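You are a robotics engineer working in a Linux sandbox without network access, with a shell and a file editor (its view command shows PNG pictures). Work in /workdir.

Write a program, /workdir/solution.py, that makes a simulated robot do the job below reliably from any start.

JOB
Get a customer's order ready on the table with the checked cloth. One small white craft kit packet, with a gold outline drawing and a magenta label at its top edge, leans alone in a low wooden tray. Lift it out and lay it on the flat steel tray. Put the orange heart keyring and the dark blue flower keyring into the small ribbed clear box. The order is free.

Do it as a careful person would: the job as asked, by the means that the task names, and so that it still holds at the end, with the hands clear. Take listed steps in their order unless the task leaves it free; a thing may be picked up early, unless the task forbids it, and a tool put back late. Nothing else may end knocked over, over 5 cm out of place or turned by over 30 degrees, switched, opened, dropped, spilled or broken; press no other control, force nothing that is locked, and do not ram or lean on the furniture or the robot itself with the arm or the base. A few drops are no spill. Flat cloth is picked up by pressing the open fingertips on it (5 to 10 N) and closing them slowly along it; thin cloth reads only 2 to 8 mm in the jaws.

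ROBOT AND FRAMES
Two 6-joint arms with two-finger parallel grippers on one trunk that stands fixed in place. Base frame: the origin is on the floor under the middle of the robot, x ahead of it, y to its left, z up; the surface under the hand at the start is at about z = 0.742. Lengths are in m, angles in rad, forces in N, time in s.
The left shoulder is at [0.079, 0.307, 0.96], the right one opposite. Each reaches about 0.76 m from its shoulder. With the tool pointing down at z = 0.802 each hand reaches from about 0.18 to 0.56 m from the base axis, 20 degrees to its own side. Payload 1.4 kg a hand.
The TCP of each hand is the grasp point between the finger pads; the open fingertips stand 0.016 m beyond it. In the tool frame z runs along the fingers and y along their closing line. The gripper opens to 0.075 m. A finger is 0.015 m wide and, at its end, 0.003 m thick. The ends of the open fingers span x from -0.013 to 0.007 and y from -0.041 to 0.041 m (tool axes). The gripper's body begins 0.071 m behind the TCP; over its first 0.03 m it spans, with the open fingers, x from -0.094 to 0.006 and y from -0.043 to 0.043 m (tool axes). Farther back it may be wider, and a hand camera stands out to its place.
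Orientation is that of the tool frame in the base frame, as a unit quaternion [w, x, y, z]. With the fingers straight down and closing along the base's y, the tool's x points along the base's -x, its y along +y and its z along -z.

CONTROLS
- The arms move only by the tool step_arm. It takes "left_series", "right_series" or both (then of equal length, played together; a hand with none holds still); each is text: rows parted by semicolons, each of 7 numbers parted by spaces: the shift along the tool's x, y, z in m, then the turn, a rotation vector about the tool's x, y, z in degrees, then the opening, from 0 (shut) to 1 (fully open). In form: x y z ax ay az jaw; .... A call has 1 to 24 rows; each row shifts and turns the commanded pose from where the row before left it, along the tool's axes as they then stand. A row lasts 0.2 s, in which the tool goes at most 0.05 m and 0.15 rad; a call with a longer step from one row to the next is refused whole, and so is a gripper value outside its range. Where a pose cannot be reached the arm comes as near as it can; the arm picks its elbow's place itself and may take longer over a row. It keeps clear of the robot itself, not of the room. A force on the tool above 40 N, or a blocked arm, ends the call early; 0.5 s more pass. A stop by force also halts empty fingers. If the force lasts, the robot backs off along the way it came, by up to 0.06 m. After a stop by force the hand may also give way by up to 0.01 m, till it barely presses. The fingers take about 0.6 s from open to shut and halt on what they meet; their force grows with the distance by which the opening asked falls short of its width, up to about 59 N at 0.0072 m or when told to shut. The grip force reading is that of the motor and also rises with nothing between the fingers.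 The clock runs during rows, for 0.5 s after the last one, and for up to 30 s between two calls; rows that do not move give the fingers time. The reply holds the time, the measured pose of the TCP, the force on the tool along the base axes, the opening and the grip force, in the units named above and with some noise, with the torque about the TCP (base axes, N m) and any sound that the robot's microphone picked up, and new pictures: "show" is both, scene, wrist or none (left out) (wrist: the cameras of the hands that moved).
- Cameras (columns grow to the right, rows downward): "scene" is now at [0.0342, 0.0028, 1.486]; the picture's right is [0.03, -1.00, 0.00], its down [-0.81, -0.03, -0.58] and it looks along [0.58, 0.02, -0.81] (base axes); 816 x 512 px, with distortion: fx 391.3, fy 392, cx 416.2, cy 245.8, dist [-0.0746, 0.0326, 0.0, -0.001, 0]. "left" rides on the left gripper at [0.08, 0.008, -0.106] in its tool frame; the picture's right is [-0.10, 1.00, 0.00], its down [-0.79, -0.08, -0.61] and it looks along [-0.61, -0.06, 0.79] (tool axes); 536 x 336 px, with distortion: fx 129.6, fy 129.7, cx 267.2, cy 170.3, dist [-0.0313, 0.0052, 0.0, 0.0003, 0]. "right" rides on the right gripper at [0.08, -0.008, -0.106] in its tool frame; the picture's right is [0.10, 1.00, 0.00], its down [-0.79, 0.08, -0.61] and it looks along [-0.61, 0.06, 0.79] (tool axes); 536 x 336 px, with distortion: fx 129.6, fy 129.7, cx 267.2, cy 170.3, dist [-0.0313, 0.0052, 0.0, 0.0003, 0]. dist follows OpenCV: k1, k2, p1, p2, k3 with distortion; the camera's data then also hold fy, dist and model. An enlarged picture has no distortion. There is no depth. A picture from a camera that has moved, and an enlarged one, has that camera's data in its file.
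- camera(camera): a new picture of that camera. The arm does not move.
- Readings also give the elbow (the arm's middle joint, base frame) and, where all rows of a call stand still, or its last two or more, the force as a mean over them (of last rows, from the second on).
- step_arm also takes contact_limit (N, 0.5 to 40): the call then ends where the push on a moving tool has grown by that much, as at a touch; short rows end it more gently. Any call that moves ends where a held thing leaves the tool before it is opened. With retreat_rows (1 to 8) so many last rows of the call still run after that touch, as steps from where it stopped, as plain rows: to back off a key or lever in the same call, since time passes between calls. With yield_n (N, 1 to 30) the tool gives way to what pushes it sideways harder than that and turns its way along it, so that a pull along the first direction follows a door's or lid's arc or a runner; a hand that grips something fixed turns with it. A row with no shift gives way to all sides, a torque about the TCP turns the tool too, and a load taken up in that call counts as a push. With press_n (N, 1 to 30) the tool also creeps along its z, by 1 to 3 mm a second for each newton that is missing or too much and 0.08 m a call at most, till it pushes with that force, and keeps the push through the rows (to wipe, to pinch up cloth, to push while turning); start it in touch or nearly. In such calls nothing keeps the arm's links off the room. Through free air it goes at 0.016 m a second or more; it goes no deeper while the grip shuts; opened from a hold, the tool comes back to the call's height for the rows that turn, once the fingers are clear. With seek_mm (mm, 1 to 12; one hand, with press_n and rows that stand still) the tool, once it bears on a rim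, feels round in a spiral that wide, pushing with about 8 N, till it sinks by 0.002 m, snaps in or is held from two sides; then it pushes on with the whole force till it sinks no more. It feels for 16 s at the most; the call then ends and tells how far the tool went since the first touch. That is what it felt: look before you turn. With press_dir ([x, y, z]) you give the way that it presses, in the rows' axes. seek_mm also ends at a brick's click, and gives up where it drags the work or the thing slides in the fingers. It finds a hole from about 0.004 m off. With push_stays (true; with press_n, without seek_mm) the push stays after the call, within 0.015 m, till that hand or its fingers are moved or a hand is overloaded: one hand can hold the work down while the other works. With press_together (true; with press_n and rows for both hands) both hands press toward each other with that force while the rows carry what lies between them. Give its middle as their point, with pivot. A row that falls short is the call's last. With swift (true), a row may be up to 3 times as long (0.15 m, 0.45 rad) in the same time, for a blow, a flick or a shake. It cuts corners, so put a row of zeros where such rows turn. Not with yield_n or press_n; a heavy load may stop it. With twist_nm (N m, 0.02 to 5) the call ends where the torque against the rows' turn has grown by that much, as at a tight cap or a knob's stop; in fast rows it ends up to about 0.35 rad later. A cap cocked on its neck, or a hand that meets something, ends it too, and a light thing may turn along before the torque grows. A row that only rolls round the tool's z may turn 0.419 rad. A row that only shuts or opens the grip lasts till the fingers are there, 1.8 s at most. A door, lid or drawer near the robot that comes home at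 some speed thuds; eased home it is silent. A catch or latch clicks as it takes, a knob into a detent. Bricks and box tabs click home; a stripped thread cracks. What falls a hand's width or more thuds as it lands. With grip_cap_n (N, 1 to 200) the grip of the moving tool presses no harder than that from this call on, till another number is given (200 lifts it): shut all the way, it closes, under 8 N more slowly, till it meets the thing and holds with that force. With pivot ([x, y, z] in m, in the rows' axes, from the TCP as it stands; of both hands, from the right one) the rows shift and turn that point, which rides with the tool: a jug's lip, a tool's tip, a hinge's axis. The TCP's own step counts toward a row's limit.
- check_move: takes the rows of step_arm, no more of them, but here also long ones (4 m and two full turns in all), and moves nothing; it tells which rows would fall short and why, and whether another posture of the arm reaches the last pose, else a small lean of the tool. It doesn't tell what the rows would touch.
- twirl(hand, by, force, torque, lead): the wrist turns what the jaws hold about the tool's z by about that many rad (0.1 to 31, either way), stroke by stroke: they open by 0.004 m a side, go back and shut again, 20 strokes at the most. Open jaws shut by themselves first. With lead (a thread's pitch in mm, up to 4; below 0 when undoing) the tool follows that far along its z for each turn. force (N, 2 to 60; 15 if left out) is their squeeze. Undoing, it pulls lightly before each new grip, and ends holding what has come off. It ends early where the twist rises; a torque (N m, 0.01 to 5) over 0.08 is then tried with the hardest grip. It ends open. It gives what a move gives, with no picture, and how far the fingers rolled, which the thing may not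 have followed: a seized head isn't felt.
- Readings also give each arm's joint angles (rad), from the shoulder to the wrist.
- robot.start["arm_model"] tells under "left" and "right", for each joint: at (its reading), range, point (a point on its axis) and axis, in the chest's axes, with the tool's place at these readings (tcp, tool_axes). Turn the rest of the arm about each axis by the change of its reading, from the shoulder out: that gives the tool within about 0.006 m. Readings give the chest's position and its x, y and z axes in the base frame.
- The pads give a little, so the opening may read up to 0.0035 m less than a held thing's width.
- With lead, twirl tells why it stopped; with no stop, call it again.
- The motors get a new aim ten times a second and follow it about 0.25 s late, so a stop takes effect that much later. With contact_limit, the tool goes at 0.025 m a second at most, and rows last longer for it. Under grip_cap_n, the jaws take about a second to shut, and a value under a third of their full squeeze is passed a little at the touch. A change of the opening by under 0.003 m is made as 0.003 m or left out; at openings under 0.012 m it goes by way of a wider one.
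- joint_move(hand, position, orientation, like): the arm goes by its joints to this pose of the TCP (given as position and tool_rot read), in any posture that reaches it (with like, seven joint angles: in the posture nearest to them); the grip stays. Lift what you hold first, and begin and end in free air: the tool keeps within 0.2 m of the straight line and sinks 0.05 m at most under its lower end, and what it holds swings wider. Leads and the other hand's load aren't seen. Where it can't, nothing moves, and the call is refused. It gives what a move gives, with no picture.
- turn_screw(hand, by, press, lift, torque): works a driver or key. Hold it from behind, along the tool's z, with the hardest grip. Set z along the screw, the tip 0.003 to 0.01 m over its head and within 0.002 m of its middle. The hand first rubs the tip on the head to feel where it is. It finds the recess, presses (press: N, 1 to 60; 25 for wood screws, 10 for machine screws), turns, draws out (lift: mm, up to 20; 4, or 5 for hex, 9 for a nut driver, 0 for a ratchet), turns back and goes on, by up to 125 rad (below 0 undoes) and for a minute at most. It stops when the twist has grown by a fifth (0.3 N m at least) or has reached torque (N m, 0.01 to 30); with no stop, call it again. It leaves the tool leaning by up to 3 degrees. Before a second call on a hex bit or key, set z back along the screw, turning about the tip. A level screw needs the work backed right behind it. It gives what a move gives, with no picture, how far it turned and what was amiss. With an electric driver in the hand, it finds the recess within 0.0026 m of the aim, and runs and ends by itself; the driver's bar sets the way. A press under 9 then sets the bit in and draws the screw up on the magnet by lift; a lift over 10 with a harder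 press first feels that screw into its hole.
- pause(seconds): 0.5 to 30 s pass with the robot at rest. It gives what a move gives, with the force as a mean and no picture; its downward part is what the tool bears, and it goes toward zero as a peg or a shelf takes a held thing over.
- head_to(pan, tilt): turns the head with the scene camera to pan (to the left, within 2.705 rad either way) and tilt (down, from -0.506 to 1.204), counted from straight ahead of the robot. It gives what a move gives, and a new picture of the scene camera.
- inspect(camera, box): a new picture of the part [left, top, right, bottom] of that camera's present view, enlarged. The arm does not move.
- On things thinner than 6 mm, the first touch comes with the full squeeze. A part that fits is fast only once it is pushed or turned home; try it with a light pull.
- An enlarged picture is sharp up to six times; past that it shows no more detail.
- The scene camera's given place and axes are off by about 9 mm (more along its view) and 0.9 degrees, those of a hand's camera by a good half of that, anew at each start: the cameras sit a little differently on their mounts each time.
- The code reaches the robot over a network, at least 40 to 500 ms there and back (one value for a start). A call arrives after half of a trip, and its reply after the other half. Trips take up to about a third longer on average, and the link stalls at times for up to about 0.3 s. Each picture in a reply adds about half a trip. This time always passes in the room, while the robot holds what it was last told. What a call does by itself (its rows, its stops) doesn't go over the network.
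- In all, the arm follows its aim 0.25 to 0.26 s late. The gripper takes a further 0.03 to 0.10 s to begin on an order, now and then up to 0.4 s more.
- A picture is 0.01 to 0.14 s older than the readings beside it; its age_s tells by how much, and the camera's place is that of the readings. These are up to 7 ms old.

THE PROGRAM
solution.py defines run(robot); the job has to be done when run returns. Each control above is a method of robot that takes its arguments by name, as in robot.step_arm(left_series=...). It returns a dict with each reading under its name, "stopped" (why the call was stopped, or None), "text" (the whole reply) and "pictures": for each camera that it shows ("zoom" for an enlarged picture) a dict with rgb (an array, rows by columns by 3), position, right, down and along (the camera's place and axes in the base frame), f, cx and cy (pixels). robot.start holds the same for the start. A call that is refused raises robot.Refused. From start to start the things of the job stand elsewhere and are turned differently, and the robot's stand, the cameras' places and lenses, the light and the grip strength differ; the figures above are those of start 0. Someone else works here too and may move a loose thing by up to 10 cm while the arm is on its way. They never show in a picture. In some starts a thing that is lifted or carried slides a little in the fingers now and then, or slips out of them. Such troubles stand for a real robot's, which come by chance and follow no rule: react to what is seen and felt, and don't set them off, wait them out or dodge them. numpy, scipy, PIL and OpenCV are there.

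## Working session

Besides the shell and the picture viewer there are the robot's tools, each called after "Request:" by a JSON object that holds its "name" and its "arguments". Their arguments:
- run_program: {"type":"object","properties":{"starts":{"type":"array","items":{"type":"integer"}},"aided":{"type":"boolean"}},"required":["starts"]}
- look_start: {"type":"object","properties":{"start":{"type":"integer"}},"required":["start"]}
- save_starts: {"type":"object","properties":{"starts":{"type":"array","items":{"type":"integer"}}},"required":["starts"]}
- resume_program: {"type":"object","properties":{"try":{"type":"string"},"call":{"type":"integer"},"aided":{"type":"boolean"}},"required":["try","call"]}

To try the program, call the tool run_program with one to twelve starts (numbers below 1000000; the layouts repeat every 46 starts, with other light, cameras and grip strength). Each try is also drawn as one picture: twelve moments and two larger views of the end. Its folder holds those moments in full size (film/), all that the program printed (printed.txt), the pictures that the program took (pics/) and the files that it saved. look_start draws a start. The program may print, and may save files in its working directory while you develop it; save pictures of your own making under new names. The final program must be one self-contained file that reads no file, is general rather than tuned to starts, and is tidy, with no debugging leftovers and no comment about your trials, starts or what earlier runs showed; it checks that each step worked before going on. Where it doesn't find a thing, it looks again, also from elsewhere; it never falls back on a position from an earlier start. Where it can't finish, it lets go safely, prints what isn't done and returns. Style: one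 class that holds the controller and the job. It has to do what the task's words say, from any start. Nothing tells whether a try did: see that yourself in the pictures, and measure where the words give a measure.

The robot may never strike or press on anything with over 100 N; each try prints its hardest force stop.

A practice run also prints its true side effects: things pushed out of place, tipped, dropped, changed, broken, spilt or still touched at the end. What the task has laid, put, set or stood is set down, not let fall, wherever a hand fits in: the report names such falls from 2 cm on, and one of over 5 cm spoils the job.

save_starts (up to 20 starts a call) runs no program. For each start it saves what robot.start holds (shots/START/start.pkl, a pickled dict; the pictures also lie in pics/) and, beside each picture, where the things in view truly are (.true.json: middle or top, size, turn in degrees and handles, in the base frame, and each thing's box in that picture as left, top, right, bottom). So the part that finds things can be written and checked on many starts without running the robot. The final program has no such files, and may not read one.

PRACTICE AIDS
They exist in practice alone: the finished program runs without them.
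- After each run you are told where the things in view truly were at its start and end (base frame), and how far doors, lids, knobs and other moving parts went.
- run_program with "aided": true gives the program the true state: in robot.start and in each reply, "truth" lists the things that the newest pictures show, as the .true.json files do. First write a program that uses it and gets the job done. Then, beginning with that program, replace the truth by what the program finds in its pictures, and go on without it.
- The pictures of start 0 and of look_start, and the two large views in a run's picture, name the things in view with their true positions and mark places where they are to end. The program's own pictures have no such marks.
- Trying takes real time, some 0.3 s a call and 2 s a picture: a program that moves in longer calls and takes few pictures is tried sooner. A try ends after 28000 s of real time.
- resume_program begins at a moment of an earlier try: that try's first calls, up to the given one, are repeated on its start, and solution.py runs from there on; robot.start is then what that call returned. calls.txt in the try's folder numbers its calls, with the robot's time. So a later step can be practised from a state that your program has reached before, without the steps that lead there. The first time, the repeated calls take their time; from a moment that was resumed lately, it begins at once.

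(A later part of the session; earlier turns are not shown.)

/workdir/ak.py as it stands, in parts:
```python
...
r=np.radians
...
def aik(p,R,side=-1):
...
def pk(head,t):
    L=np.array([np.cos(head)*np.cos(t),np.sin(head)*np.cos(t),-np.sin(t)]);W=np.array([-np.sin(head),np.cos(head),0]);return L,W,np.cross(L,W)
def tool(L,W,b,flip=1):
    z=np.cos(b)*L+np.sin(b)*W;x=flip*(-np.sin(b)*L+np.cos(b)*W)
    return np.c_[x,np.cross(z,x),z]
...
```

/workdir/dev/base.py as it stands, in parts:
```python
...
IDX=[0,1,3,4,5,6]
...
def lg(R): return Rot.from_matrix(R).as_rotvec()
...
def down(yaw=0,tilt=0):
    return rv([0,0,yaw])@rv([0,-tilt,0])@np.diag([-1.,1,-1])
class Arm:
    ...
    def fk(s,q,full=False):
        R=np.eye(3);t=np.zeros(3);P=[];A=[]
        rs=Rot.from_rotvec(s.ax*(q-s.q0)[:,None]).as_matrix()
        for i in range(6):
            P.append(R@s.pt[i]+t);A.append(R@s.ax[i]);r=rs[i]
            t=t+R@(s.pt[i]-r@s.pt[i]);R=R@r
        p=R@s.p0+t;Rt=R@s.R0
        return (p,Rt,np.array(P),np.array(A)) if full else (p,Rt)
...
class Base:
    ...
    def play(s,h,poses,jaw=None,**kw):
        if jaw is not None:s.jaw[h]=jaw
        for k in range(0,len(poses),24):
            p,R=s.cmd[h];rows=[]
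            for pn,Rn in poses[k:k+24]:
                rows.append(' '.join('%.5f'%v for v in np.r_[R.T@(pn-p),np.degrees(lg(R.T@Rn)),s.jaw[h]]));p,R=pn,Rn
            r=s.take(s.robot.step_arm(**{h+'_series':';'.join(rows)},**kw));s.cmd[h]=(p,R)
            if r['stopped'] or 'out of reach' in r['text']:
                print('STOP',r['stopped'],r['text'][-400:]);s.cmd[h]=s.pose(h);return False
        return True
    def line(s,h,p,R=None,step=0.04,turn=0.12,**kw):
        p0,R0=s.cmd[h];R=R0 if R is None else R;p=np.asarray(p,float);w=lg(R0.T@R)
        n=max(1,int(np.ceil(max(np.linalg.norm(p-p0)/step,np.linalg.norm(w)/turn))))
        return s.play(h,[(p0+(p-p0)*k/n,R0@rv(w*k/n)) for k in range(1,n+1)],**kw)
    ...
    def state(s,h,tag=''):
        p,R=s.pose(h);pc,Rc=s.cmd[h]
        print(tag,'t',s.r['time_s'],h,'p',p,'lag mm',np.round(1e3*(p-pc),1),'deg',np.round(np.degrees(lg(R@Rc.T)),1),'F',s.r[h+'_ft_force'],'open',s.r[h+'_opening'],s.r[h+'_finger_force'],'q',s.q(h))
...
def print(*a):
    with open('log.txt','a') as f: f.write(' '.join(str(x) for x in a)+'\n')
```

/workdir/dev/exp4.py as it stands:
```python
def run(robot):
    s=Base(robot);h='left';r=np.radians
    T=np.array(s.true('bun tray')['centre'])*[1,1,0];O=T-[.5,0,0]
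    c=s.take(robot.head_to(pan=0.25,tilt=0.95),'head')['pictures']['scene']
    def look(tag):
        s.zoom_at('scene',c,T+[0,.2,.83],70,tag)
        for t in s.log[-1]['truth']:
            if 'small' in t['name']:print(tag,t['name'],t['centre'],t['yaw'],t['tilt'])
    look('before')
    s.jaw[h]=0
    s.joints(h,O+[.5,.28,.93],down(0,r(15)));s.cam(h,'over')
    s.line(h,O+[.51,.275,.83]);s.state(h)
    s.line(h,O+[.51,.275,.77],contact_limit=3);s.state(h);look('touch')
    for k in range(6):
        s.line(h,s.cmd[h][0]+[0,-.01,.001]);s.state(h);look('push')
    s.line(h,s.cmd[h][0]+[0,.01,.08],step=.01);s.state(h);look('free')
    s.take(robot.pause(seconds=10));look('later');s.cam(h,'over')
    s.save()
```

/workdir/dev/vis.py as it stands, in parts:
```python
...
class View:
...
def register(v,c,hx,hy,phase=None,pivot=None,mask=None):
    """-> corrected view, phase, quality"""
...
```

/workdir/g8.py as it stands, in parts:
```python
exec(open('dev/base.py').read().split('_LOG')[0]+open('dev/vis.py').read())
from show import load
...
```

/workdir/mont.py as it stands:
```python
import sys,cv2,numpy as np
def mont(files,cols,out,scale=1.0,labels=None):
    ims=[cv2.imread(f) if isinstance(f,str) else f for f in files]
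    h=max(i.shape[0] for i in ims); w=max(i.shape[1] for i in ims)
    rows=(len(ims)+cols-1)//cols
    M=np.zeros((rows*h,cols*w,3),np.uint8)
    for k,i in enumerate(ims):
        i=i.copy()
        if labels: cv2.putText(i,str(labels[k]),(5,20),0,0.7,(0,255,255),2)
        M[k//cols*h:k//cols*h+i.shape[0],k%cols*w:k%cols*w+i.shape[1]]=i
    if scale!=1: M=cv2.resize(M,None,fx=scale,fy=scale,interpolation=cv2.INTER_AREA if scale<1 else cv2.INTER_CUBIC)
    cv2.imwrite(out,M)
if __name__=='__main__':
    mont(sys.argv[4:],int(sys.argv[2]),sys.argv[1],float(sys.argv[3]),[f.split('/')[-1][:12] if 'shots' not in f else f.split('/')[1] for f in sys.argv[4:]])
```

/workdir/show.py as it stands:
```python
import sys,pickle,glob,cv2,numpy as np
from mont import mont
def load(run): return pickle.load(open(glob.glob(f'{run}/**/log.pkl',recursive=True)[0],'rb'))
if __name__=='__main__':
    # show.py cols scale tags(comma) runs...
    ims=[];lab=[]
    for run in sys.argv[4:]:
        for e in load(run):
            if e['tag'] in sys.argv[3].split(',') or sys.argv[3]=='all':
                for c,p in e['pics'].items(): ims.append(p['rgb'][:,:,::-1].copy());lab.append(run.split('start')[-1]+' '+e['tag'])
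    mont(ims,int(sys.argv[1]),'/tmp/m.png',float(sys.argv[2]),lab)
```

Request:
{"name": "run_program", "arguments": {"starts": [0,13], "aided": true}}

```text
start 0: the program ran to its end; ended at 27 s after 24 calls; force stops 0; side effects: none; picture: runs/007_start0/film.png
truly, at the start (base frame, m): bird small batik kit middle [0.529, 0.217, 0.827], turned 180.0 degrees; bun tray middle [0.5, 0.0, 0.751], turned 180.0 degrees; heart keyring middle [0.361, -0.199, 0.745], turned -116.0 degrees; ribbed clear box middle [0.405, -0.338, 0.767], turned -125.0 degrees; flower keyring middle [0.538, -0.186, 0.745], turned -65.0 degrees; wooden small kit tray middle [0.51, 0.22, 0.82], turned 180.0 degrees; heart keyring middle [0.688, -0.136, 0.949], turned -141.0 degrees; wooden big kit tray middle [0.685, 0.515, 1.03], turned 180.0 degrees; star keyring middle [0.689, -0.138, 1.169], turned -141.0 degrees; fish large batik kit middle [0.685, 0.477, 1.106], turned 180.0 degrees; butterfly large batik kit middle [0.685, 0.486, 1.104], turned 180.0 degrees; flower large batik kit middle [0.685, 0.469, 1.111], turned 180.0 degrees; turtle large batik kit middle [0.685, 0.46, 1.119], turned 180.0 degrees; star keyring middle [0.735, -0.194, 0.949], turned -141.0 degrees; pegboard stand middle [0.756, -0.205, 1.06], turned 129.0 degrees
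truly, at the end (base frame, m): bird small batik kit middle [0.53, 0.215, 0.828], turned 180.0 degrees; bun tray middle [0.5, 0.0, 0.751], turned 180.0 degrees; heart keyring middle [0.361, -0.199, 0.745], turned -116.0 degrees; ribbed clear box middle [0.405, -0.338, 0.767], turned -125.0 degrees; flower keyring middle [0.538, -0.186, 0.745], turned -65.0 degrees; wooden small kit tray middle [0.51, 0.22, 0.82], turned 180.0 degrees; framed drawing middle [0.75, 0.275, 0.93], turned 118.0 degrees; bamboo shelf middle [0.775, 0.245, 0.985], turned 180.0 degrees; wooden big kit tray middle [0.685, 0.515, 1.03], turned 180.0 degrees; turtle large batik kit middle [0.685, 0.46, 1.119], turned 180.0 degrees; flower large batik kit middle [0.685, 0.469, 1.111], turned 180.0 degrees; fish large batik kit middle [0.685, 0.477, 1.106], turned 180.0 degrees; butterfly large batik kit middle [0.685, 0.486, 1.104], turned 180.0 degrees; heart keyring middle [0.688, -0.136, 0.949], turned -141.0 degrees; mini easel middle [0.767, 0.315, 1.221], turned -90.0 degrees; star keyring middle [0.689, -0.138, 1.169], turned -141.0 degrees

start 13: the program ran to its end; ended at 26 s after 24 calls; force stops 0; side effects: none; picture: runs/007_start13/film.png
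truly, at the start (base frame, m): bird small batik kit middle [0.479, 0.217, 0.827], turned 180.0 degrees; bun tray middle [0.45, 0.0, 0.751], turned 180.0 degrees; heart keyring middle [0.314, -0.272, 0.745], turned -22.0 degrees; ribbed clear box middle [0.437, -0.333, 0.767], turned -131.0 degrees; flower keyring middle [0.493, -0.198, 0.745], turned 33.0 degrees; wooden small kit tray middle [0.46, 0.22, 0.82], turned 180.0 degrees; wooden big kit tray middle [0.635, 0.515, 1.03], turned 180.0 degrees; fish large batik kit middle [0.635, 0.477, 1.106], turned 180.0 degrees; flower large batik kit middle [0.635, 0.469, 1.111], turned 180.0 degrees; butterfly large batik kit middle [0.635, 0.486, 1.104], turned 180.0 degrees; turtle large batik kit middle [0.635, 0.46, 1.119], turned 180.0 degrees; heart keyring middle [0.638, -0.136, 0.949], turned -141.0 degrees; star keyring middle [0.685, -0.194, 0.949], turned -141.0 degrees; framed drawing middle [0.7, 0.275, 0.93], turned 118.0 degrees; pegboard stand middle [0.706, -0.205, 1.06], turned 129.0 degrees; flower keyring middle [0.728, -0.25, 0.949], turned -141.0 degrees
truly, at the end (base frame, m): bird small batik kit middle [0.48, 0.215, 0.828], turned 180.0 degrees; bun tray middle [0.45, 0.0, 0.751], turned 180.0 degrees; heart keyring middle [0.314, -0.272, 0.745], turned -22.0 degrees; ribbed clear box middle [0.437, -0.333, 0.767], turned -131.0 degrees; flower keyring middle [0.493, -0.198, 0.745], turned 33.0 degrees; wooden small kit tray middle [0.46, 0.22, 0.82], turned 180.0 degrees; framed drawing middle [0.7, 0.275, 0.93], turned 118.0 degrees; bamboo shelf middle [0.725, 0.245, 0.985], turned 180.0 degrees; wooden big kit tray middle [0.635, 0.515, 1.03], turned 180.0 degrees; turtle large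 batik kit middle [0.635, 0.46, 1.119], turned 180.0 degrees; flower large batik kit middle [0.635, 0.469, 1.111], turned 180.0 degrees; fish large batik kit middle [0.635, 0.477, 1.106], turned 180.0 degrees; butterfly large batik kit middle [0.635, 0.486, 1.104], turned 180.0 degrees; heart keyring middle [0.638, -0.136, 0.949], turned -141.0 degrees; mini easel middle [0.717, 0.315, 1.221], turned -90.0 degrees; star keyring middle [0.685, -0.194, 0.949], turned -141.0 degrees
```

```bash
cd /workdir; for s in 0 13; do cat runs/007_start$s/log.txt | grep -v wooden| cut -c1-150; done;  python3 show.py 5 0.4 before,touch,push,free,later runs/007_start0
```

```text
before bird small batik kit [0.529, 0.217, 0.827] 180.0 37
 t 5.3 left p [0.5141 0.2763 0.8369] lag mm [4.1 1.3 6.9] deg [-0.2 -1.  -0.1] F [0.6, 1.3, 2.8] open 0.0 45.1 q [0.051 0.707 1.429 0.728 1.581 0.047]
STOP stopped in row 1 (left hand): the force on the tool changed by as much as was asked; the commanded pose now lies on the row's line, as far along 
right_elbow: [0.123, -0.2851, 1.2201]
left joints allow a turn about the tool's z of: [2.094, -2.094]
chest position: [-0.0001, -0.0001, 0.96]
chest axes: [[1.0, 0.0, 0.0], [0.0, 1.0, 0.0], [0.0, 0.0, 1.0]]
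head pan, tilt: [0.248, 0.948]
stopped in row 1 (left hand): the force on the tool changed by as much as was asked; the commanded pose now lies on the row's line, as far along as th
 t 6.5 left p [0.5104 0.2758 0.8297] lag mm [0. 0. 0.] deg [0. 0. 0.] F [-6.0, 1.3, -0.8] open 0.0 45.5 q [0.052 0.721 1.435 0.726 1.581 0.049]
touch bird small batik kit [0.529, 0.217, 0.827] 180.0 37
 t 7.6 left p [0.5095 0.2654 0.8298] lag mm [-0.9 -0.4 -0.9] deg [-0.2  0.  -0.1] F [0.1, 1.1, -0.2] open 0.0 45.1 q [0.075 0.721 1.435 0.726 1.583 0.
push bird small batik kit [0.529, 0.217, 0.827] 180.0 37
 t 8.6 left p [0.5096 0.2551 0.8306] lag mm [-0.8 -0.7 -1.1] deg [-0.3 -0.  -0.2] F [-3.6, 1.0, -2.0] open 0.0 45.0 q [0.098 0.721 1.429 0.73  1.588 0
push bird small batik kit [0.529, 0.217, 0.827] 180.0 37
 t 9.7 left p [0.5091 0.2461 0.8325] lag mm [-1.3  0.3 -0.2] deg [-0.3 -0.  -0.2] F [-2.1, 0.6, -2.2] open 0.0 45.6 q [0.117 0.719 1.424 0.737 1.593 0
push bird small batik kit [0.529, 0.217, 0.827] 180.0 37
 t 11.1 left p [0.5096 0.2353 0.8363] lag mm [-0.8 -0.5  2.6] deg [-0.1 -0.2  0.1] F [-9.2, 1.8, 0.0] open 0.0 45.3 q [0.141 0.721 1.407 0.75  1.602 0
push bird small batik kit [0.529, 0.217, 0.827] 180.0 37
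 t 12.1 left p [0.5113 0.226  0.8405] lag mm [0.9 0.2 5.8] deg [-0.1 -0.7  0.1] F [-2.3, 1.2, -0.1] open 0.0 45.1 q [0.162 0.721 1.391 0.761 1.609 0.1
push bird small batik kit [0.53, 0.217, 0.828] 180.0 37
 t 13.2 left p [0.5122 0.2197 0.8432] lag mm [1.8 3.9 7.5] deg [ 0.3 -0.8  0.3] F [-6.4, 2.4, 0.7] open 0.0 45.1 q [0.178 0.724 1.374 0.775 1.623 0.17
push bird small batik kit [0.53, 0.215, 0.828] 180.0 37
 t 15.9 left p [0.5081 0.223  0.9095] lag mm [-2.3 -2.8 -6.2] deg [0.6 0.7 0.4] F [7.0, -2.2, -0.2] open 0.0 45.3 q [0.173 0.684 1.171 1.044 1.623 0.1
free bird small batik kit [0.53, 0.215, 0.828] 180.0 37
later bird small batik kit [0.53, 0.215, 0.828] 180.0 37
before bird small batik kit [0.479, 0.217, 0.827] 180.0 37
 t 4.8 left p [0.462  0.276  0.8353] lag mm [2.  1.  5.3] deg [-0.2 -0.6 -0. ] F [-0.1, 0.3, 2.6] open 0.0 44.3 q [0.059 0.529 1.731 0.609 1.583 0.056
STOP stopped in row 1 (left hand): the force on the tool changed by as much as was asked; the commanded pose now lies on the row's line, as far along 
right_elbow: [0.077, -0.298, 1.2241]
left joints allow a turn about the tool's z of: [2.094, -2.094]
chest position: [0.0, 0.0001, 0.9602]
chest axes: [[1.0, 0.0, 0.0], [0.0, 1.0, 0.0], [0.0, 0.0, 1.0]]
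head pan, tilt: [0.25, 0.949]
stopped in row 1 (left hand): the force on the tool changed by as much as was asked; the commanded pose now lies on the row's line, as far along as th
 t 5.9 left p [0.4595 0.2768 0.8313] lag mm [0. 0. 0.] deg [0. 0. 0.] F [-4.3, 0.2, -0.8] open 0.0 45.1 q [0.056 0.538 1.733 0.611 1.581 0.056]
touch bird small batik kit [0.479, 0.217, 0.827] 180.0 37
 t 7.0 left p [0.4571 0.2661 0.8317] lag mm [-2.4 -0.7 -0.6] deg [-0.1  0.5 -0.2] F [-1.9, 0.9, -1.2] open 0.0 44.5 q [0.082 0.538 1.731 0.623 1.585 0
push bird small batik kit [0.479, 0.217, 0.827] 180.0 37
 t 8.0 left p [0.4576 0.2563 0.8338] lag mm [-1.9 -0.5  0.5] deg [-0.2  0.3 -0.3] F [-1.6, 1.0, -1.6] open 0.0 44.9 q [0.106 0.536 1.723 0.628 1.59  0
push bird small batik kit [0.479, 0.217, 0.827] 180.0 37
 t 9.1 left p [0.459  0.2464 0.836 ] lag mm [-0.5 -0.4  1.7] deg [-0.2 -0.  -0.1] F [-4.2, 0.3, -0.4] open 0.0 44.1 q [0.131 0.538 1.712 0.634 1.595 0
push bird small batik kit [0.479, 0.217, 0.827] 180.0 37
 t 10.2 left p [0.4583 0.2366 0.838 ] lag mm [-1.2 -0.2  2.7] deg [-0.2 -0.1 -0.3] F [-2.5, 0.7, -0.5] open 0.0 44.6 q [0.155 0.538 1.705 0.642 1.602 
push bird small batik kit [0.479, 0.217, 0.827] 180.0 37
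 t 11.2 left p [0.4591 0.2265 0.8411] lag mm [-0.4 -0.3  4.8] deg [-0.2 -0.2 -0.3] F [-4.5, 2.3, -0.9] open 0.0 44.3 q [0.18  0.538 1.693 0.651 1.609 
push bird small batik kit [0.479, 0.217, 0.827] 180.0 37
 t 12.3 left p [0.4601 0.2196 0.8435] lag mm [0.6 2.8 6.2] deg [ 0.2 -0.6 -0.1] F [-4.4, 1.8, 0.2] open 0.0 44.3 q [0.199 0.538 1.679 0.661 1.623 0.19
push bird small batik kit [0.48, 0.215, 0.828] 180.0 37
 t 15.0 left p [0.4573 0.2237 0.9129] lag mm [-2.2 -3.1 -4.4] deg [0.6 0.9 0.1] F [0.2, -0.1, -1.7] open 0.0 44.4 q [0.192 0.475 1.487 0.942 1.623 0.1
free bird small batik kit [0.48, 0.215, 0.828] 180.0 37
later bird small batik kit [0.48, 0.215, 0.828] 180.0 37
```

View /tmp/m.png

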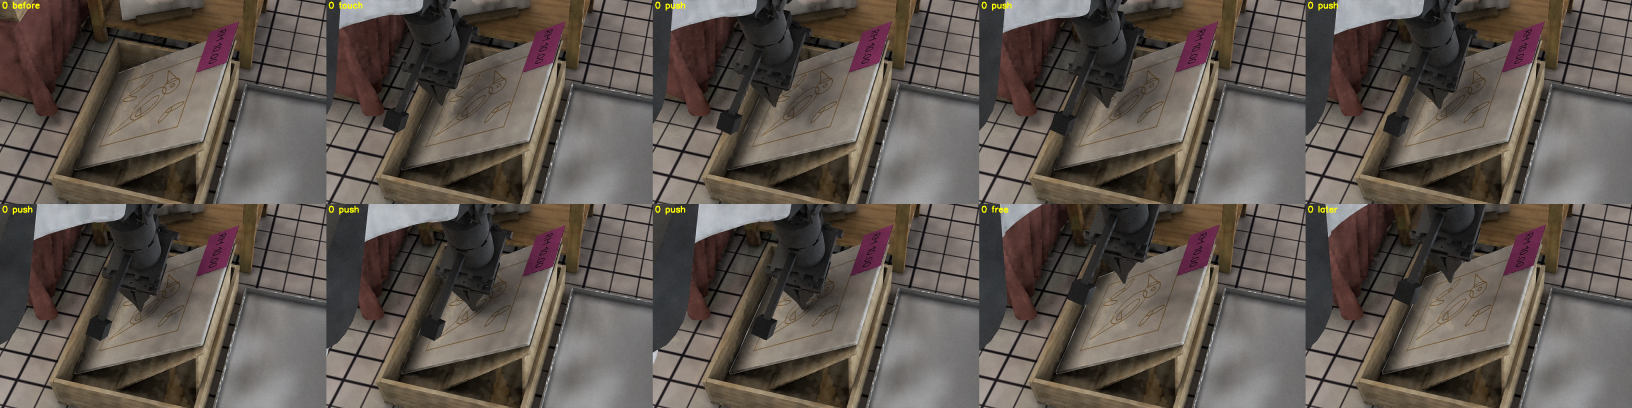

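```bash
cd /workdir; python3 - <<'E'
s=open('dev/exp4.py').read()
s=s.replace("s.line(h,O+[.51,.275,.77],contact_limit=3);s.state(h);look('touch')","s.line(h,O+[.51,.275,.80],step=.01);s.state(h);look('touch')")
s=s.replace("range(6)","range(7)")
open('dev/exp4.py','w').write(s)
b=open('dev/base.py').read()
b=b.replace("print('STOP',r['stopped'],r['text'][-400:])","print('STOP',r['stopped'] or r['text'][-200:])")
open('dev/base.py','w').write(b)
E
cat dev/base.py dev/vis.py dev/exp4.py > solution.py
```

```text
(no output)
```

Request:
{"name": "run_program", "arguments": {"starts": [3], "aided": true}}

```text
start 3: the program ran to its end; ended at 30 s after 26 calls; force stops 0; side effects: none; picture: runs/008_start3/film.png
truly, at the start (base frame, m): bird small batik kit middle [0.58, 0.267, 0.827], turned 180.0 degrees; bun tray middle [0.55, 0.05, 0.751], turned 180.0 degrees; heart keyring middle [0.506, -0.151, 0.745], turned -55.0 degrees; ribbed clear box middle [0.475, -0.27, 0.767], turned 144.0 degrees; flower keyring middle [0.596, -0.202, 0.745], turned 135.0 degrees; wooden small kit tray middle [0.56, 0.27, 0.82], turned 180.0 degrees
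truly, at the end (base frame, m): bird small batik kit middle [0.581, 0.267, 0.827], turned 180.0 degrees; bun tray middle [0.55, 0.05, 0.751], turned 180.0 degrees; heart keyring middle [0.506, -0.151, 0.745], turned -55.0 degrees; ribbed clear box middle [0.475, -0.27, 0.767], turned 144.0 degrees; flower keyring middle [0.596, -0.202, 0.745], turned 135.0 degrees; wooden small kit tray middle [0.56, 0.27, 0.82], turned 180.0 degrees; framed drawing middle [0.8, 0.325, 0.93], turned 118.0 degrees; bamboo shelf middle [0.825, 0.295, 0.985], turned 180.0 degrees; wooden big kit tray middle [0.735, 0.565, 1.03], turned 180.0 degrees; turtle large batik kit middle [0.735, 0.51, 1.119], turned 180.0 degrees; flower large batik kit middle [0.735, 0.519, 1.111], turned 180.0 degrees; fish large batik kit middle [0.735, 0.527, 1.106], turned 180.0 degrees; butterfly large batik kit middle [0.735, 0.536, 1.104], turned 180.0 degrees; heart keyring middle [0.738, -0.086, 0.949], turned -141.0 degrees; craft kit box middle [0.955, 0.3, 0.774], turned 100.0 degrees; mini easel middle [0.817, 0.365, 1.221], turned -90.0 degrees
```

```bash
cd /workdir; for s in 3; do cat runs/008_start$s/log.txt | cut -c1-110; done;  python3 show.py 4 0.5 before,touch,push,free,later runs/008_start3
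```

```text
before bird small batik kit [0.58, 0.267, 0.827] 180.0 37
before wooden small kit tray [0.56, 0.27, 0.82] 180.0 0
 t 5.5 left p [0.562  0.3265 0.8379] lag mm [2.  1.5 7.9] deg [ 0.  -0.9 -0.3] F [1.5, 0.1, 2.2] open 0.0 36.5
 t 6.8 left p [0.5626 0.3266 0.8078] lag mm [2.6 1.6 7.8] deg [ 0.  -0.9 -0.3] F [2.4, 1.0, 2.1] open 0.0 36.4
touch bird small batik kit [0.58, 0.267, 0.827] 180.0 37
touch wooden small kit tray [0.56, 0.27, 0.82] 180.0 0
 t 8.0 left p [0.5622 0.3199 0.8073] lag mm [2.2 4.9 6.3] deg [ 0.3 -0.7 -0.2] F [-0.2, 1.3, 2.4] open 0.0 36.
push bird small batik kit [0.58, 0.266, 0.828] 180.0 37
push wooden small kit tray [0.56, 0.27, 0.82] 180.0 0
 t 9.2 left p [0.5623 0.3165 0.8077] lag mm [ 2.3 11.5  5.7] deg [ 1.3 -0.8  0.3] F [-0.1, 2.4, 1.8] open 0.0 
push bird small batik kit [0.58, 0.265, 0.828] 180.0 37
push wooden small kit tray [0.56, 0.27, 0.82] 180.0 0
 t 10.4 left p [0.5632 0.3088 0.8087] lag mm [ 3.2 13.8  5.7] deg [ 1.8 -1.   0.2] F [-0.3, 2.2, 2.9] open 0.0
push bird small batik kit [0.581, 0.258, 0.83] 180.0 38
push wooden small kit tray [0.56, 0.27, 0.82] 180.0 0
 t 11.6 left p [0.5647 0.299  0.8107] lag mm [ 4.7 14.   6.7] deg [ 1.9 -1.3  0.3] F [6.2, 2.4, 2.0] open 0.0 
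push bird small batik kit [0.582, 0.25, 0.833] 180.0 40
push wooden small kit tray [0.56, 0.27, 0.82] 180.0 0
 t 12.9 left p [0.565  0.2874 0.8112] lag mm [ 5.  12.4  6.2] deg [ 1.9 -1.4  0.3] F [-0.8, 2.1, 2.1] open 0.0
push bird small batik kit [0.583, 0.238, 0.838] 180.0 43
push wooden small kit tray [0.56, 0.27, 0.82] 180.0 0
 t 14.1 left p [0.5642 0.2745 0.8116] lag mm [4.2 9.5 5.6] deg [ 1.4 -1.3  0.1] F [-4.6, 1.6, 0.9] open 0.0 36
push bird small batik kit [0.582, 0.226, 0.843] 180.0 46
push wooden small kit tray [0.56, 0.27, 0.82] 180.0 0
 t 15.3 left p [0.5632 0.2656 0.8121] lag mm [ 3.2 10.6  5.1] deg [ 1.5 -1.2  0.1] F [-4.1, 3.4, 0.9] open 0.0
push bird small batik kit [0.582, 0.219, 0.846] 180.0 49
push wooden small kit tray [0.56, 0.27, 0.82] 180.0 0
 t 18.1 left p [0.5583 0.264  0.8793] lag mm [-1.7 -1.  -7.7] deg [ 0.2  0.8 -0.1] F [-5.9, -0.6, -3.2] open 0
free bird small batik kit [0.581, 0.267, 0.827] 180.0 37
free wooden small kit tray [0.56, 0.27, 0.82] 180.0 0
later bird small batik kit [0.581, 0.267, 0.827] 180.0 37
later wooden small kit tray [0.56, 0.27, 0.82] 180.0 0
```

View /tmp/m.png

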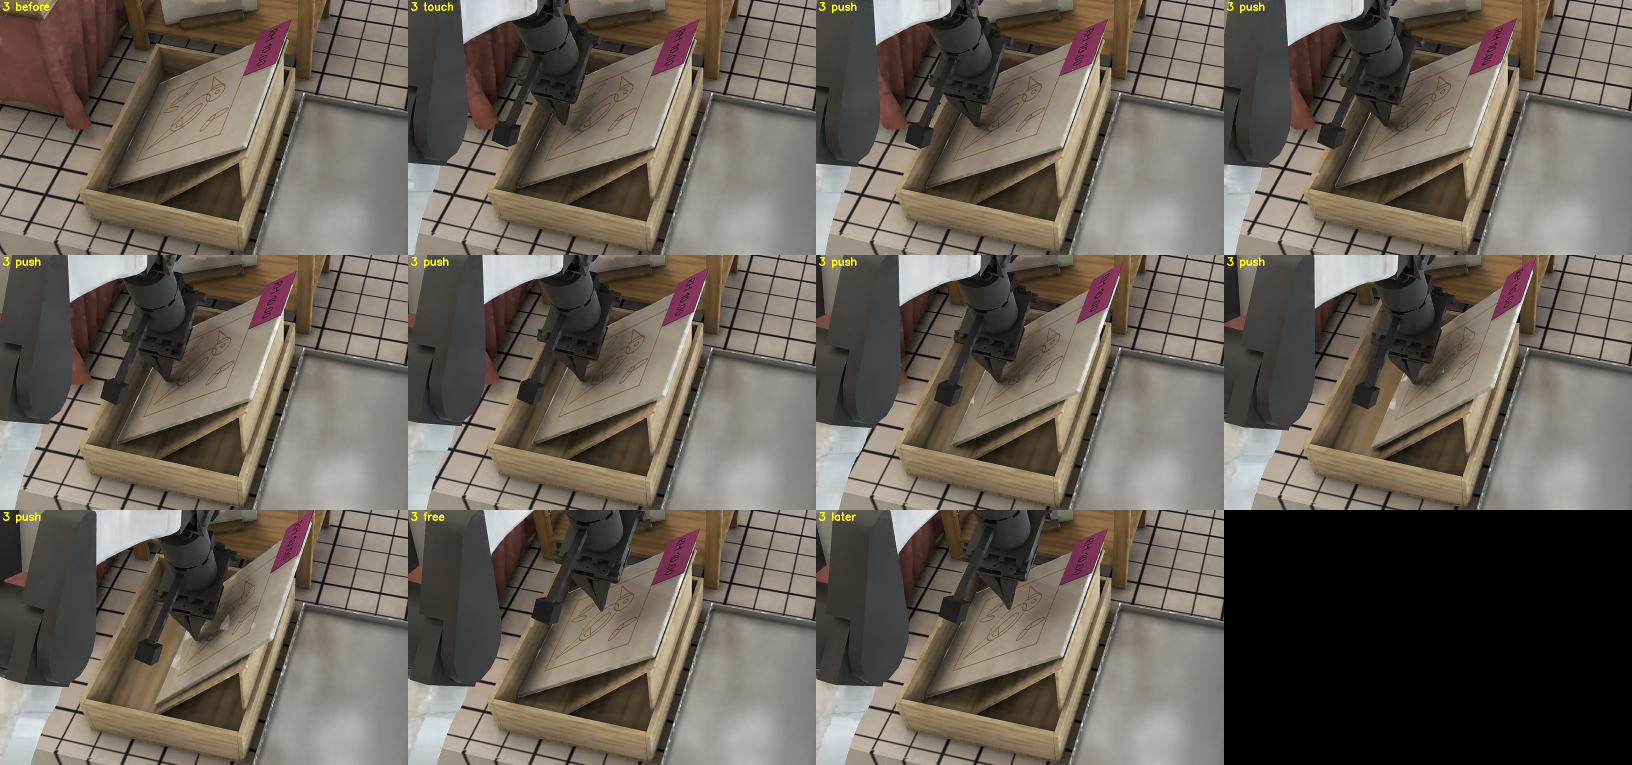

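```bash
cd /workdir
cat > g11.py <<'E'
from ak import *
ST=[(-.05,0),(-.05,.1),(0,0),(0,.1),(.05,0),(.05,.05),(.05,.1)]
for t in(15,25,35,45):
  for b in(-10,-15,-20,-30):
    for u in(-.02,-.045):
      o=[]
      for dx,dy in ST:
        L,W,n=pk(r(90),r(t));R=tool(L,W,r(b),-1);p=np.array([.52+u+dx,.094+dy,.925])
        o.append(min(aik(p,R)[1],aik(p-.04*R[:,2],R)[1]))
      print(t,b,u,np.array(o))
E
python3 g11.py
cat > g12.py <<'E'
import sys
exec(open('dev/base.py').read().split('class Base')[0]);exec(open('dev/vis.py').read())
from show import load
def pose(r,h='right'):
    w,x,y,z=r[h+'_tool_rot'];return np.array(r[h+'_position']),Rot.from_quat([x,y,z,w]).as_matrix()
for st in(0,3,7):
    L=load(f'runs/006_start{st}');D=pickle.load(open(f'shots/{st}/start.pkl','rb'));A=Arm('right',D)
    T=[t for t in L[0]['truth'] if t['name']=='bun tray'][0]['centre'];T=np.array(T)
    v,phase,ql=register(View(L[1]['pics']['zoom']),T+[.05,-.2,0],.22,.22);print('scene',ql,phase)
    out=[];dp=np.zeros(3);dR=np.eye(3)
    for e in L:
        if e['tag'] not in('cal','tips'):continue
        p,R=pose(e['r']);v0=View(e['pics']['right']);q=np.array(e['r']['right_joint angles'])[IDX]
        c=np.array([np.clip(v0.p[0]+.05,T[0]-.05,T[0]+.02),np.clip(v0.p[1],T[1]-.3,T[1]-.2)])
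        res=register(v0,c,.16,.16,phase,p)
        if res is None:print('none');continue
        v1,_,ql=res;dR=v1.R@v0.R.T;tp=v1.p+dR@(p-v0.p)
        pf,Rf=A.fk(q)
        print(ql,'dp',np.round(1e3*(tp-p),1),'dR',np.round(np.degrees(lg(dR)),1),'tool',np.round(np.degrees(R.T@lg(dR)),1),'fk',np.round(1e3*(pf-p),1))
        out.append(dict(q=q,p=p,R=R,cp0=v0.p,cR0=v0.R,cp=v1.p,cR=v1.R,ql=ql))
    pickle.dump(out,open(f'/tmp/cal{st}.pkl','wb'))
E
python3 g12.py
```

```text
15 -10 -0.02 [10. 15.  8. 13.  7. 10. 12.]
15 -10 -0.045 [12. 16.  9. 14.  7. 10. 13.]
15 -15 -0.02 [13. 17. 11. 15.  9. 12. 14.]
15 -15 -0.045 [14. 17. 12. 16. 10. 13. 14.]
15 -20 -0.02 [14. 18. 13. 16. 12. 14. 15.]
15 -20 -0.045 [15. 18. 14. 17. 12. 14. 16.]
15 -30 -0.02 [17. 19. 16. 18. 15. 16. 17.]
15 -30 -0.045 [18. 20. 16. 19. 15. 16. 18.]
25 -10 -0.02 [ 1.  8. -1.  6. -4.  0.  3.]
25 -10 -0.045 [ 3.  9. -0.  7. -3.  1.  4.]
25 -15 -0.02 [ 4. 10.  2.  8. -0.  3.  6.]
25 -15 -0.045 [ 6. 11.  3.  9.  1.  4.  7.]
25 -20 -0.02 [ 7. 12.  5.  9.  3.  5.  8.]
25 -20 -0.045 [ 8. 13.  6. 10.  3.  6.  8.]
25 -30 -0.02 [10. 14.  8. 12.  7.  9. 10.]
25 -30 -0.045 [12. 15.  9. 13.  7.  9. 11.]
35 -10 -0.02 [ -5.   2.  -8.  -1. -11.  -7.  -3.]
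35 -10 -0.045 [ -3.   4.  -7.   1. -10.  -6.  -2.]
35 -15 -0.02 [-2.  5. -5.  2. -8. -4. -1.]
35 -15 -0.045 [-0.  6. -3.  3. -6. -3.  1.]
35 -20 -0.02 [ 1.  6. -2.  4. -5. -1.  1.]
35 -20 -0.045 [ 2.  8. -1.  5. -3. -0.  3.]
35 -30 -0.02 [ 5.  9.  2.  7. -0.  2.  4.]
35 -30 -0.045 [ 6. 10.  3.  8.  1.  3.  6.]
45 -10 -0.02 [ -9.  -2. -13.  -5. -16. -12.  -8.]
45 -10 -0.045 [ -7.   0. -11.  -3. -14. -10.  -6.]
45 -15 -0.02 [ -6.   1. -10.  -3. -13.  -9.  -6.]
45 -15 -0.045 [ -4.   2.  -8.  -1. -11.  -7.  -4.]
45 -20 -0.02 [ -4.   3.  -7.  -1. -10.  -6.  -3.]
45 -20 -0.045 [-2.  4. -5.  1. -9. -5. -2.]
45 -30 -0.02 [ 0.  5. -3.  2. -6. -3. -0.]
45 -30 -0.045 [ 2.  7. -2.  4. -4. -2.  1.]
scene (140, 0.99, 0.24) [-0.0144 -0.0102]
(35, 0.97, 0.23) dp [-4.2  9.2  2.2] dR [ 1.  -5.1  2.8] tool [ 0.9 -5.  -3.1] fk [-0.2  0.2 -0.1]
(73, 0.97, 0.26) dp [-2.   8.1 -1.3] dR [-0.7 -5.1  3.3] tool [ 0.7 -5.1 -3.3] fk [ 0.5 -0.3  0.3]
(68, 1.0, 0.27) dp [2.1 3.8 1.5] dR [ 0.3 -4.5  3. ] tool [ 4.1 -1.8 -3. ] fk [ 0.2 -0.2  0.1]
(70, 1.0, 0.27) dp [ 1.2 12.6  0.5] dR [-1.6 -4.7  3.4] tool [-3.9 -3.1 -3.4] fk [-0.2  0.3  0.1]
(78, 1.0, 0.24) dp [-0.4  8.2 -0. ] dR [-2.5 -4.3  3.1] tool [-1.3 -4.9 -2.9] fk [-0.6 -0.3 -0. ]
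(60, 1.0, 0.27) dp [-4.1  3.4  4.4] dR [-2.7 -4.5  1.8] tool [ 1.4 -4.6 -2.9] fk [-0.1 -0.3  0.3]
(52, 1.0, 0.23) dp [-1.5 10.4  6. ] dR [-3.5 -4.   1.8] tool [-2.4 -3.9 -3.3] fk [-0.   0.4 -0.1]
(70, 1.0, 0.3) dp [-1.8  0.9  8. ] dR [-1.6 -4.2  2.2] tool [ 3.8 -1.8 -2.7] fk [ 0.3 -0.3 -0.1]
(29, 0.95, 0.23) dp [-3.   4.1  6. ] dR [-1.1 -5.2  1.6] tool [ 1.7 -4.3 -3.1] fk [ 0.1 -0.4  0.5]
(56, 1.0, 0.24) dp [-4.2 12.7  8.1] dR [-2.5 -5.4  1.6] tool [-3.3 -3.5 -3.8] fk [0.4 0.1 0.4]
(57, 1.0, 0.2) dp [ 0.8  3.2 11.4] dR [-0.8 -4.4  1.9] tool [ 3.8  0.4 -3.1] fk [-0.5 -0.7 -0.1]
(68, 0.97, 0.25) dp [-1.   7.9 -3.3] dR [ 1.1 -5.1  3.4] tool [ 2.1 -5.  -3.1] fk [-0.2 -0.2 -0.2]
(67, 0.99, 0.27) dp [-2.1  8.4 -0.9] dR [-0.6 -5.1  3.4] tool [ 0.7 -5.1 -3.4] fk [ 0.   0.3 -0.1]
(54, 1.0, 0.26) dp [-4.3  9.3  6. ] dR [-1.4 -4.4  1.7] tool [-1.2 -4.6 -1.2] fk [-0.4 -0.5 -0.4]
(26, 1.0, 0.23) dp [-1.1  3.2  3.2] dR [-1.5 -5.9  1.7] tool [ 3.1 -2.7 -4.8] fk [ 0.  -0.2  0.4]
(53, 1.0, 0.26) dp [-0.4  2.8  6.9] dR [-0.8 -4.9  2. ] tool [ 3.8 -2.3 -2.9] fk [-0.1  0.   0.1]
(68, 1.0, 0.27) dp [-0.2  1.6 14.4] dR [-1.  -4.3  1.5] tool [ 3.7  0.6 -2.8] fk [-0.1  0.2  0.1]
(45, 1.0, 0.2) dp [-7.4  2.6 18.2] dR [-2.  -4.5  0.3] tool [ 3.5  0.8 -3.3] fk [ 0.1 -0.1  0.3]
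(41, 1.0, 0.24) dp [-0.9  5.1 14.4] dR [-1.5 -5.9  0.6] tool [ 1.7  2.  -5.6] fk [ 0.1 -0.4  0.6]
(14, 1.0, 0.15) dp [5.3 6.  3.6] dR [-0.8 -5.5  0.8] tool [ 0.4  1.6 -5.3] fk [ 0.1 -0.2  0.4]
none
(20, 0.95, 0.15) dp [-3.9  4.  14.7] dR [-1.  -5.4  0.5] tool [ 3.1  1.5 -4.3] fk [-0.2 -0.   0. ]
(29, 1.0, 0.26) dp [-7.9  2.2 12.2] dR [ 0.1 -3.3  1.1] tool [ 3.3 -1.  -0.4] fk [-0.1  0.1  0.1]
(10, 1.0, 0.13) dp [-9.6 -0.6 10.5] dR [ 0.4 -3.1  0.8] tool [ 3.1 -0.9  0.1] fk [ 0.1 -0.5  0.3]
none
scene (159, 0.99, 0.24) [-0.0163 -0.0017]
(41, 0.98, 0.31) dp [  1.4  -3.1 -10.4] dR [-1.8  1.4 -0.1] tool [ 0.9  2.1 -0. ] fk [ 0.4 -0.2  0.8]
(61, 1.0, 0.25) dp [ 3.4  1.3 -9.2] dR [-1.4  1.9 -0.1] tool [1.4 2.  0.1] fk [-0.2 -0.  -0.1]
(65, 1.0, 0.25) dp [ 0.3  6.2 -9.3] dR [-0.9  2.2 -0.4] tool [-1.8  1.6  0.4] fk [-0.2  0.2  0.5]
(67, 1.0, 0.27) dp [ -2.1  -3.  -10.6] dR [-1.9  2.5 -0. ] tool [ 3.  -0.9  0. ] fk [ 0.1 -0.3 -0. ]
(80, 0.99, 0.26) dp [ 1.8  1.7 -8.8] dR [-0.7  2.3 -0.1] tool [ 2.1  1.3 -0.2] fk [-0.2 -0.3 -0.5]
(52, 1.0, 0.28) dp [ 4.5  4.3 -8.8] dR [-0.3  2.4 -0.5] tool [0.5 2.4 0.3] fk [-0.2  0.2 -0. ]
(56, 1.0, 0.27) dp [  1.3   1.3 -13.3] dR [-0.8  2.9 -0.4] tool [ 2.9  0.7 -0.1] fk [-0.3 -0.1 -0.2]
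(75, 1.0, 0.23) dp [  2.7   9.6 -11.6] dR [-0.   2.5 -0. ] tool [-2.1  1.3  0. ] fk [-0.1 -0.3 -0.2]
(34, 1.0, 0.3) dp [  5.1   3.4 -11.7] dR [-1.3  1.9 -0.5] tool [0.6 2.3 0.1] fk [ 0.4 -0.5  0.3]
(52, 1.0, 0.21) dp [  2.4  -1.2 -16.6] dR [-1.7  2.6 -0.4] tool [3.1 0.  0.1] fk [-0.4  0.1 -0.1]
(52, 1.0, 0.21) dp [ -1.1   7.9 -16.7] dR [-0.8  3.   0. ] tool [-3.   0.1  0.3] fk [ 0.2 -0.5  0.2]
(55, 1.0, 0.23) dp [ -8.5  -7.  -24.4] dR [-3.1  4.3 -0.4] tool [0.6 5.2 0.3] fk [0.  0.5 0.4]
(67, 0.99, 0.25) dp [-18.5   9.9  15.4] dR [ 0.4 -3.7 -0.1] tool [-0.3 -3.7  0.1] fk [-0.5 -0.3 -0.4]
(52, 1.0, 0.3) dp [ 6.1 -3.8 -9.9] dR [-1.6  1.9 -0.2] tool [ 1.8  1.3 -1.2] fk [-0.4  0.1 -0.1]
(31, 1.0, 0.26) dp [ 2.4 11.1 -9.9] dR [-0.5  2.4 -0.3] tool [-1.   2.   1.2] fk [-0.  -0.5  0.2]
(51, 1.0, 0.25) dp [  2.7   7.9 -12.3] dR [-0.7  2.5 -0.1] tool [-1.9  1.8  0.2] fk [-0.1 -0.4  0.3]
(49, 1.0, 0.25) dp [  1.5  10.8 -17.7] dR [-1.2  3.   0.2] tool [-3.2 -0.1 -0.2] fk [ 0.1 -0.2  0.1]
(41, 1.0, 0.24) dp [  7.   15.6 -17.7] dR [-1.4  2.9  0.7] tool [-3.3 -0.5 -0.6] fk [-0.1 -0.2  0.5]
(34, 1.0, 0.28) dp [ -2.1  14.6 -18.4] dR [-1.5  3.6  0.5] tool [-3.1 -1.4  1.9] fk [-0.7  0.2 -0.8]
(15, 1.0, 0.17) dp [ -3.2  11.9 -16.7] dR [-1.9  4.2  0.3] tool [-2.8 -1.2  3.5] fk [ 0.2 -0.7  0.3]
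none
(23, 0.96, 0.18) dp [  1.1  14.3 -23.3] dR [-3.2  2.6  0.3] tool [-4.  -0.1 -0.5] fk [ 0.2 -0.5 -0.2]
(31, 1.0, 0.22) dp [ 11.2   6.3 -15.6] dR [-2.7  1.9  0.5] tool [-2.   0.9 -2.6] fk [ 0.  -0.7 -0.7]
(11, 0.91, 0.19) dp [ 12.6   5.6 -11.5] dR [-2.6  1.6  0.9] tool [-1.6  0.1 -2.8] fk [ 0.5 -0.1  1. ]
(11, 1.0, 0.26) dp [  8.2   3.1 -13.7] dR [-2.4  1.6  1.1] tool [-1.6  0.5 -2.6] fk [ 0.2 -0.5  0.2]
scene (166, 0.98, 0.25) [-0.0151 -0.0032]
(54, 1.0, 0.28) dp [-3.6 -5.4  3.3] dR [0.4 0.4 2.7] tool [-1.1  0.2 -2.5] fk [-0.3  0.6  0.4]
(64, 1.0, 0.25) dp [-2.1 -0.6  6.5] dR [1.2 0.1 2.2] tool [-1.1 -0.  -2.3] fk [-0.1  0.2  0. ]
(69, 1.0, 0.29) dp [-0.9 -1.6  4.7] dR [1.7 0.9 2. ] tool [-1.3 -1.3 -2.1] fk [ 0.8 -0.   0. ]
(66, 1.0, 0.28) dp [-3.7  1.1  7.2] dR [0.7 0.3 2.5] tool [ 0.   0.7 -2.5] fk [ 0.1 -0.3 -0.1]
(79, 1.0, 0.25) dp [-5.   4.6  7.5] dR [1.1 0.2 2.6] tool [-1.1  0.8 -2.4] fk [ 0.2 -0.1  0.5]
(71, 1.0, 0.3) dp [-9.1  0.9  6.1] dR [ 0.1 -0.2  3.1] tool [-1.6 -0.2 -2.6] fk [-0.1  0.2 -0.1]
(60, 1.0, 0.25) dp [-9.2  2.3  6.3] dR [-0.5  0.2  2.9] tool [-0.3  0.9 -2.7] fk [ 0.2 -0.   0. ]
(92, 1.0, 0.28) dp [-6.9 -0.8  4.5] dR [0.4 0.4 3.1] tool [-1.3 -1.4 -2.5] fk [0.1 0.5 0.4]
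(37, 0.99, 0.28) dp [-7.2 -7.   3.3] dR [-0.5 -0.3  2.9] tool [-1.2 -0.1 -2.7] fk [ 0.2 -0.1  0.2]
(56, 1.0, 0.24) dp [-10.8  -3.1   4.3] dR [-1.  -0.4  2.9] tool [-0.1  0.7 -3. ] fk [-0.2 -0.1 -0.6]
(59, 1.0, 0.26) dp [-5.6 -4.5  1.8] dR [-0.5  0.7  3.2] tool [-1.1 -1.4 -2.8] fk [0.3 0.2 0.7]
(64, 1.0, 0.23) dp [-2.8 -5.2  2.5] dR [0.5 0.5 2.4] tool [-0.9  0.2 -2.3] fk [ 0.   0.5 -0. ]
(64, 0.99, 0.23) dp [-2.6  0.5  6.8] dR [1.3 0.1 2.4] tool [-1.3  0.  -2.4] fk [ 0.2 -0.2  0.2]
(62, 0.98, 0.31) dp [-8.9 -0.6  0.8] dR [-1.   0.8  2.6] tool [-0.7  0.4 -2.8] fk [-0.   0.5  0.1]
(44, 1.0, 0.28) dp [-7.3 -4.8  4.8] dR [ 0.3 -1.   2.9] tool [-1.3 -0.8 -2.6] fk [-0.1  0.3 -0. ]
(54, 1.0, 0.25) dp [-6.  -3.   3.7] dR [0.  0.3 3. ] tool [-1.3 -0.9 -2.5] fk [ 0.3  0.1 -0.2]
(64, 1.0, 0.27) dp [-6.3 -2.4  2. ] dR [-1.1  0.6  3.3] tool [-1.  -1.7 -3. ] fk [ 0.2  0.2 -0.3]
(58, 1.0, 0.25) dp [-8.5 -0.8  0.4] dR [-2.8 -0.3  3.2] tool [-0.7 -2.  -3.7] fk [0.4 0.2 0.7]
(37, 1.0, 0.25) dp [-8.7 -5.7  0.5] dR [-1.4 -1.5  2.9] tool [-0.5 -1.7 -3.1] fk [ 0.5 -0.1  0.4]
(18, 1.0, 0.3) dp [-6.  -9.1  1.4] dR [ 0.2 -1.7  2.5] tool [ 0.1 -1.5 -2.6] fk [ 0.2  0.  -0. ]
none
(23, 1.0, 0.19) dp [-8.1 -3.8 -4.8] dR [-3.3 -1.4  3. ] tool [-1.4 -1.2 -4.3] fk [ 0.9 -0.6  0.8]
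(30, 1.0, 0.23) dp [-4.3 -3.6 -4.3] dR [-2.9  1.   2.9] tool [-1.  -1.  -3.9] fk [0.6 0.1 0.9]
none
(10, 1.0, 0.24) dp [-6.  -5.1 -4. ] dR [-2.4  1.3  3.4] tool [-1.2 -1.4 -3.9] fk [ 0.  -0.1 -0.4]
```

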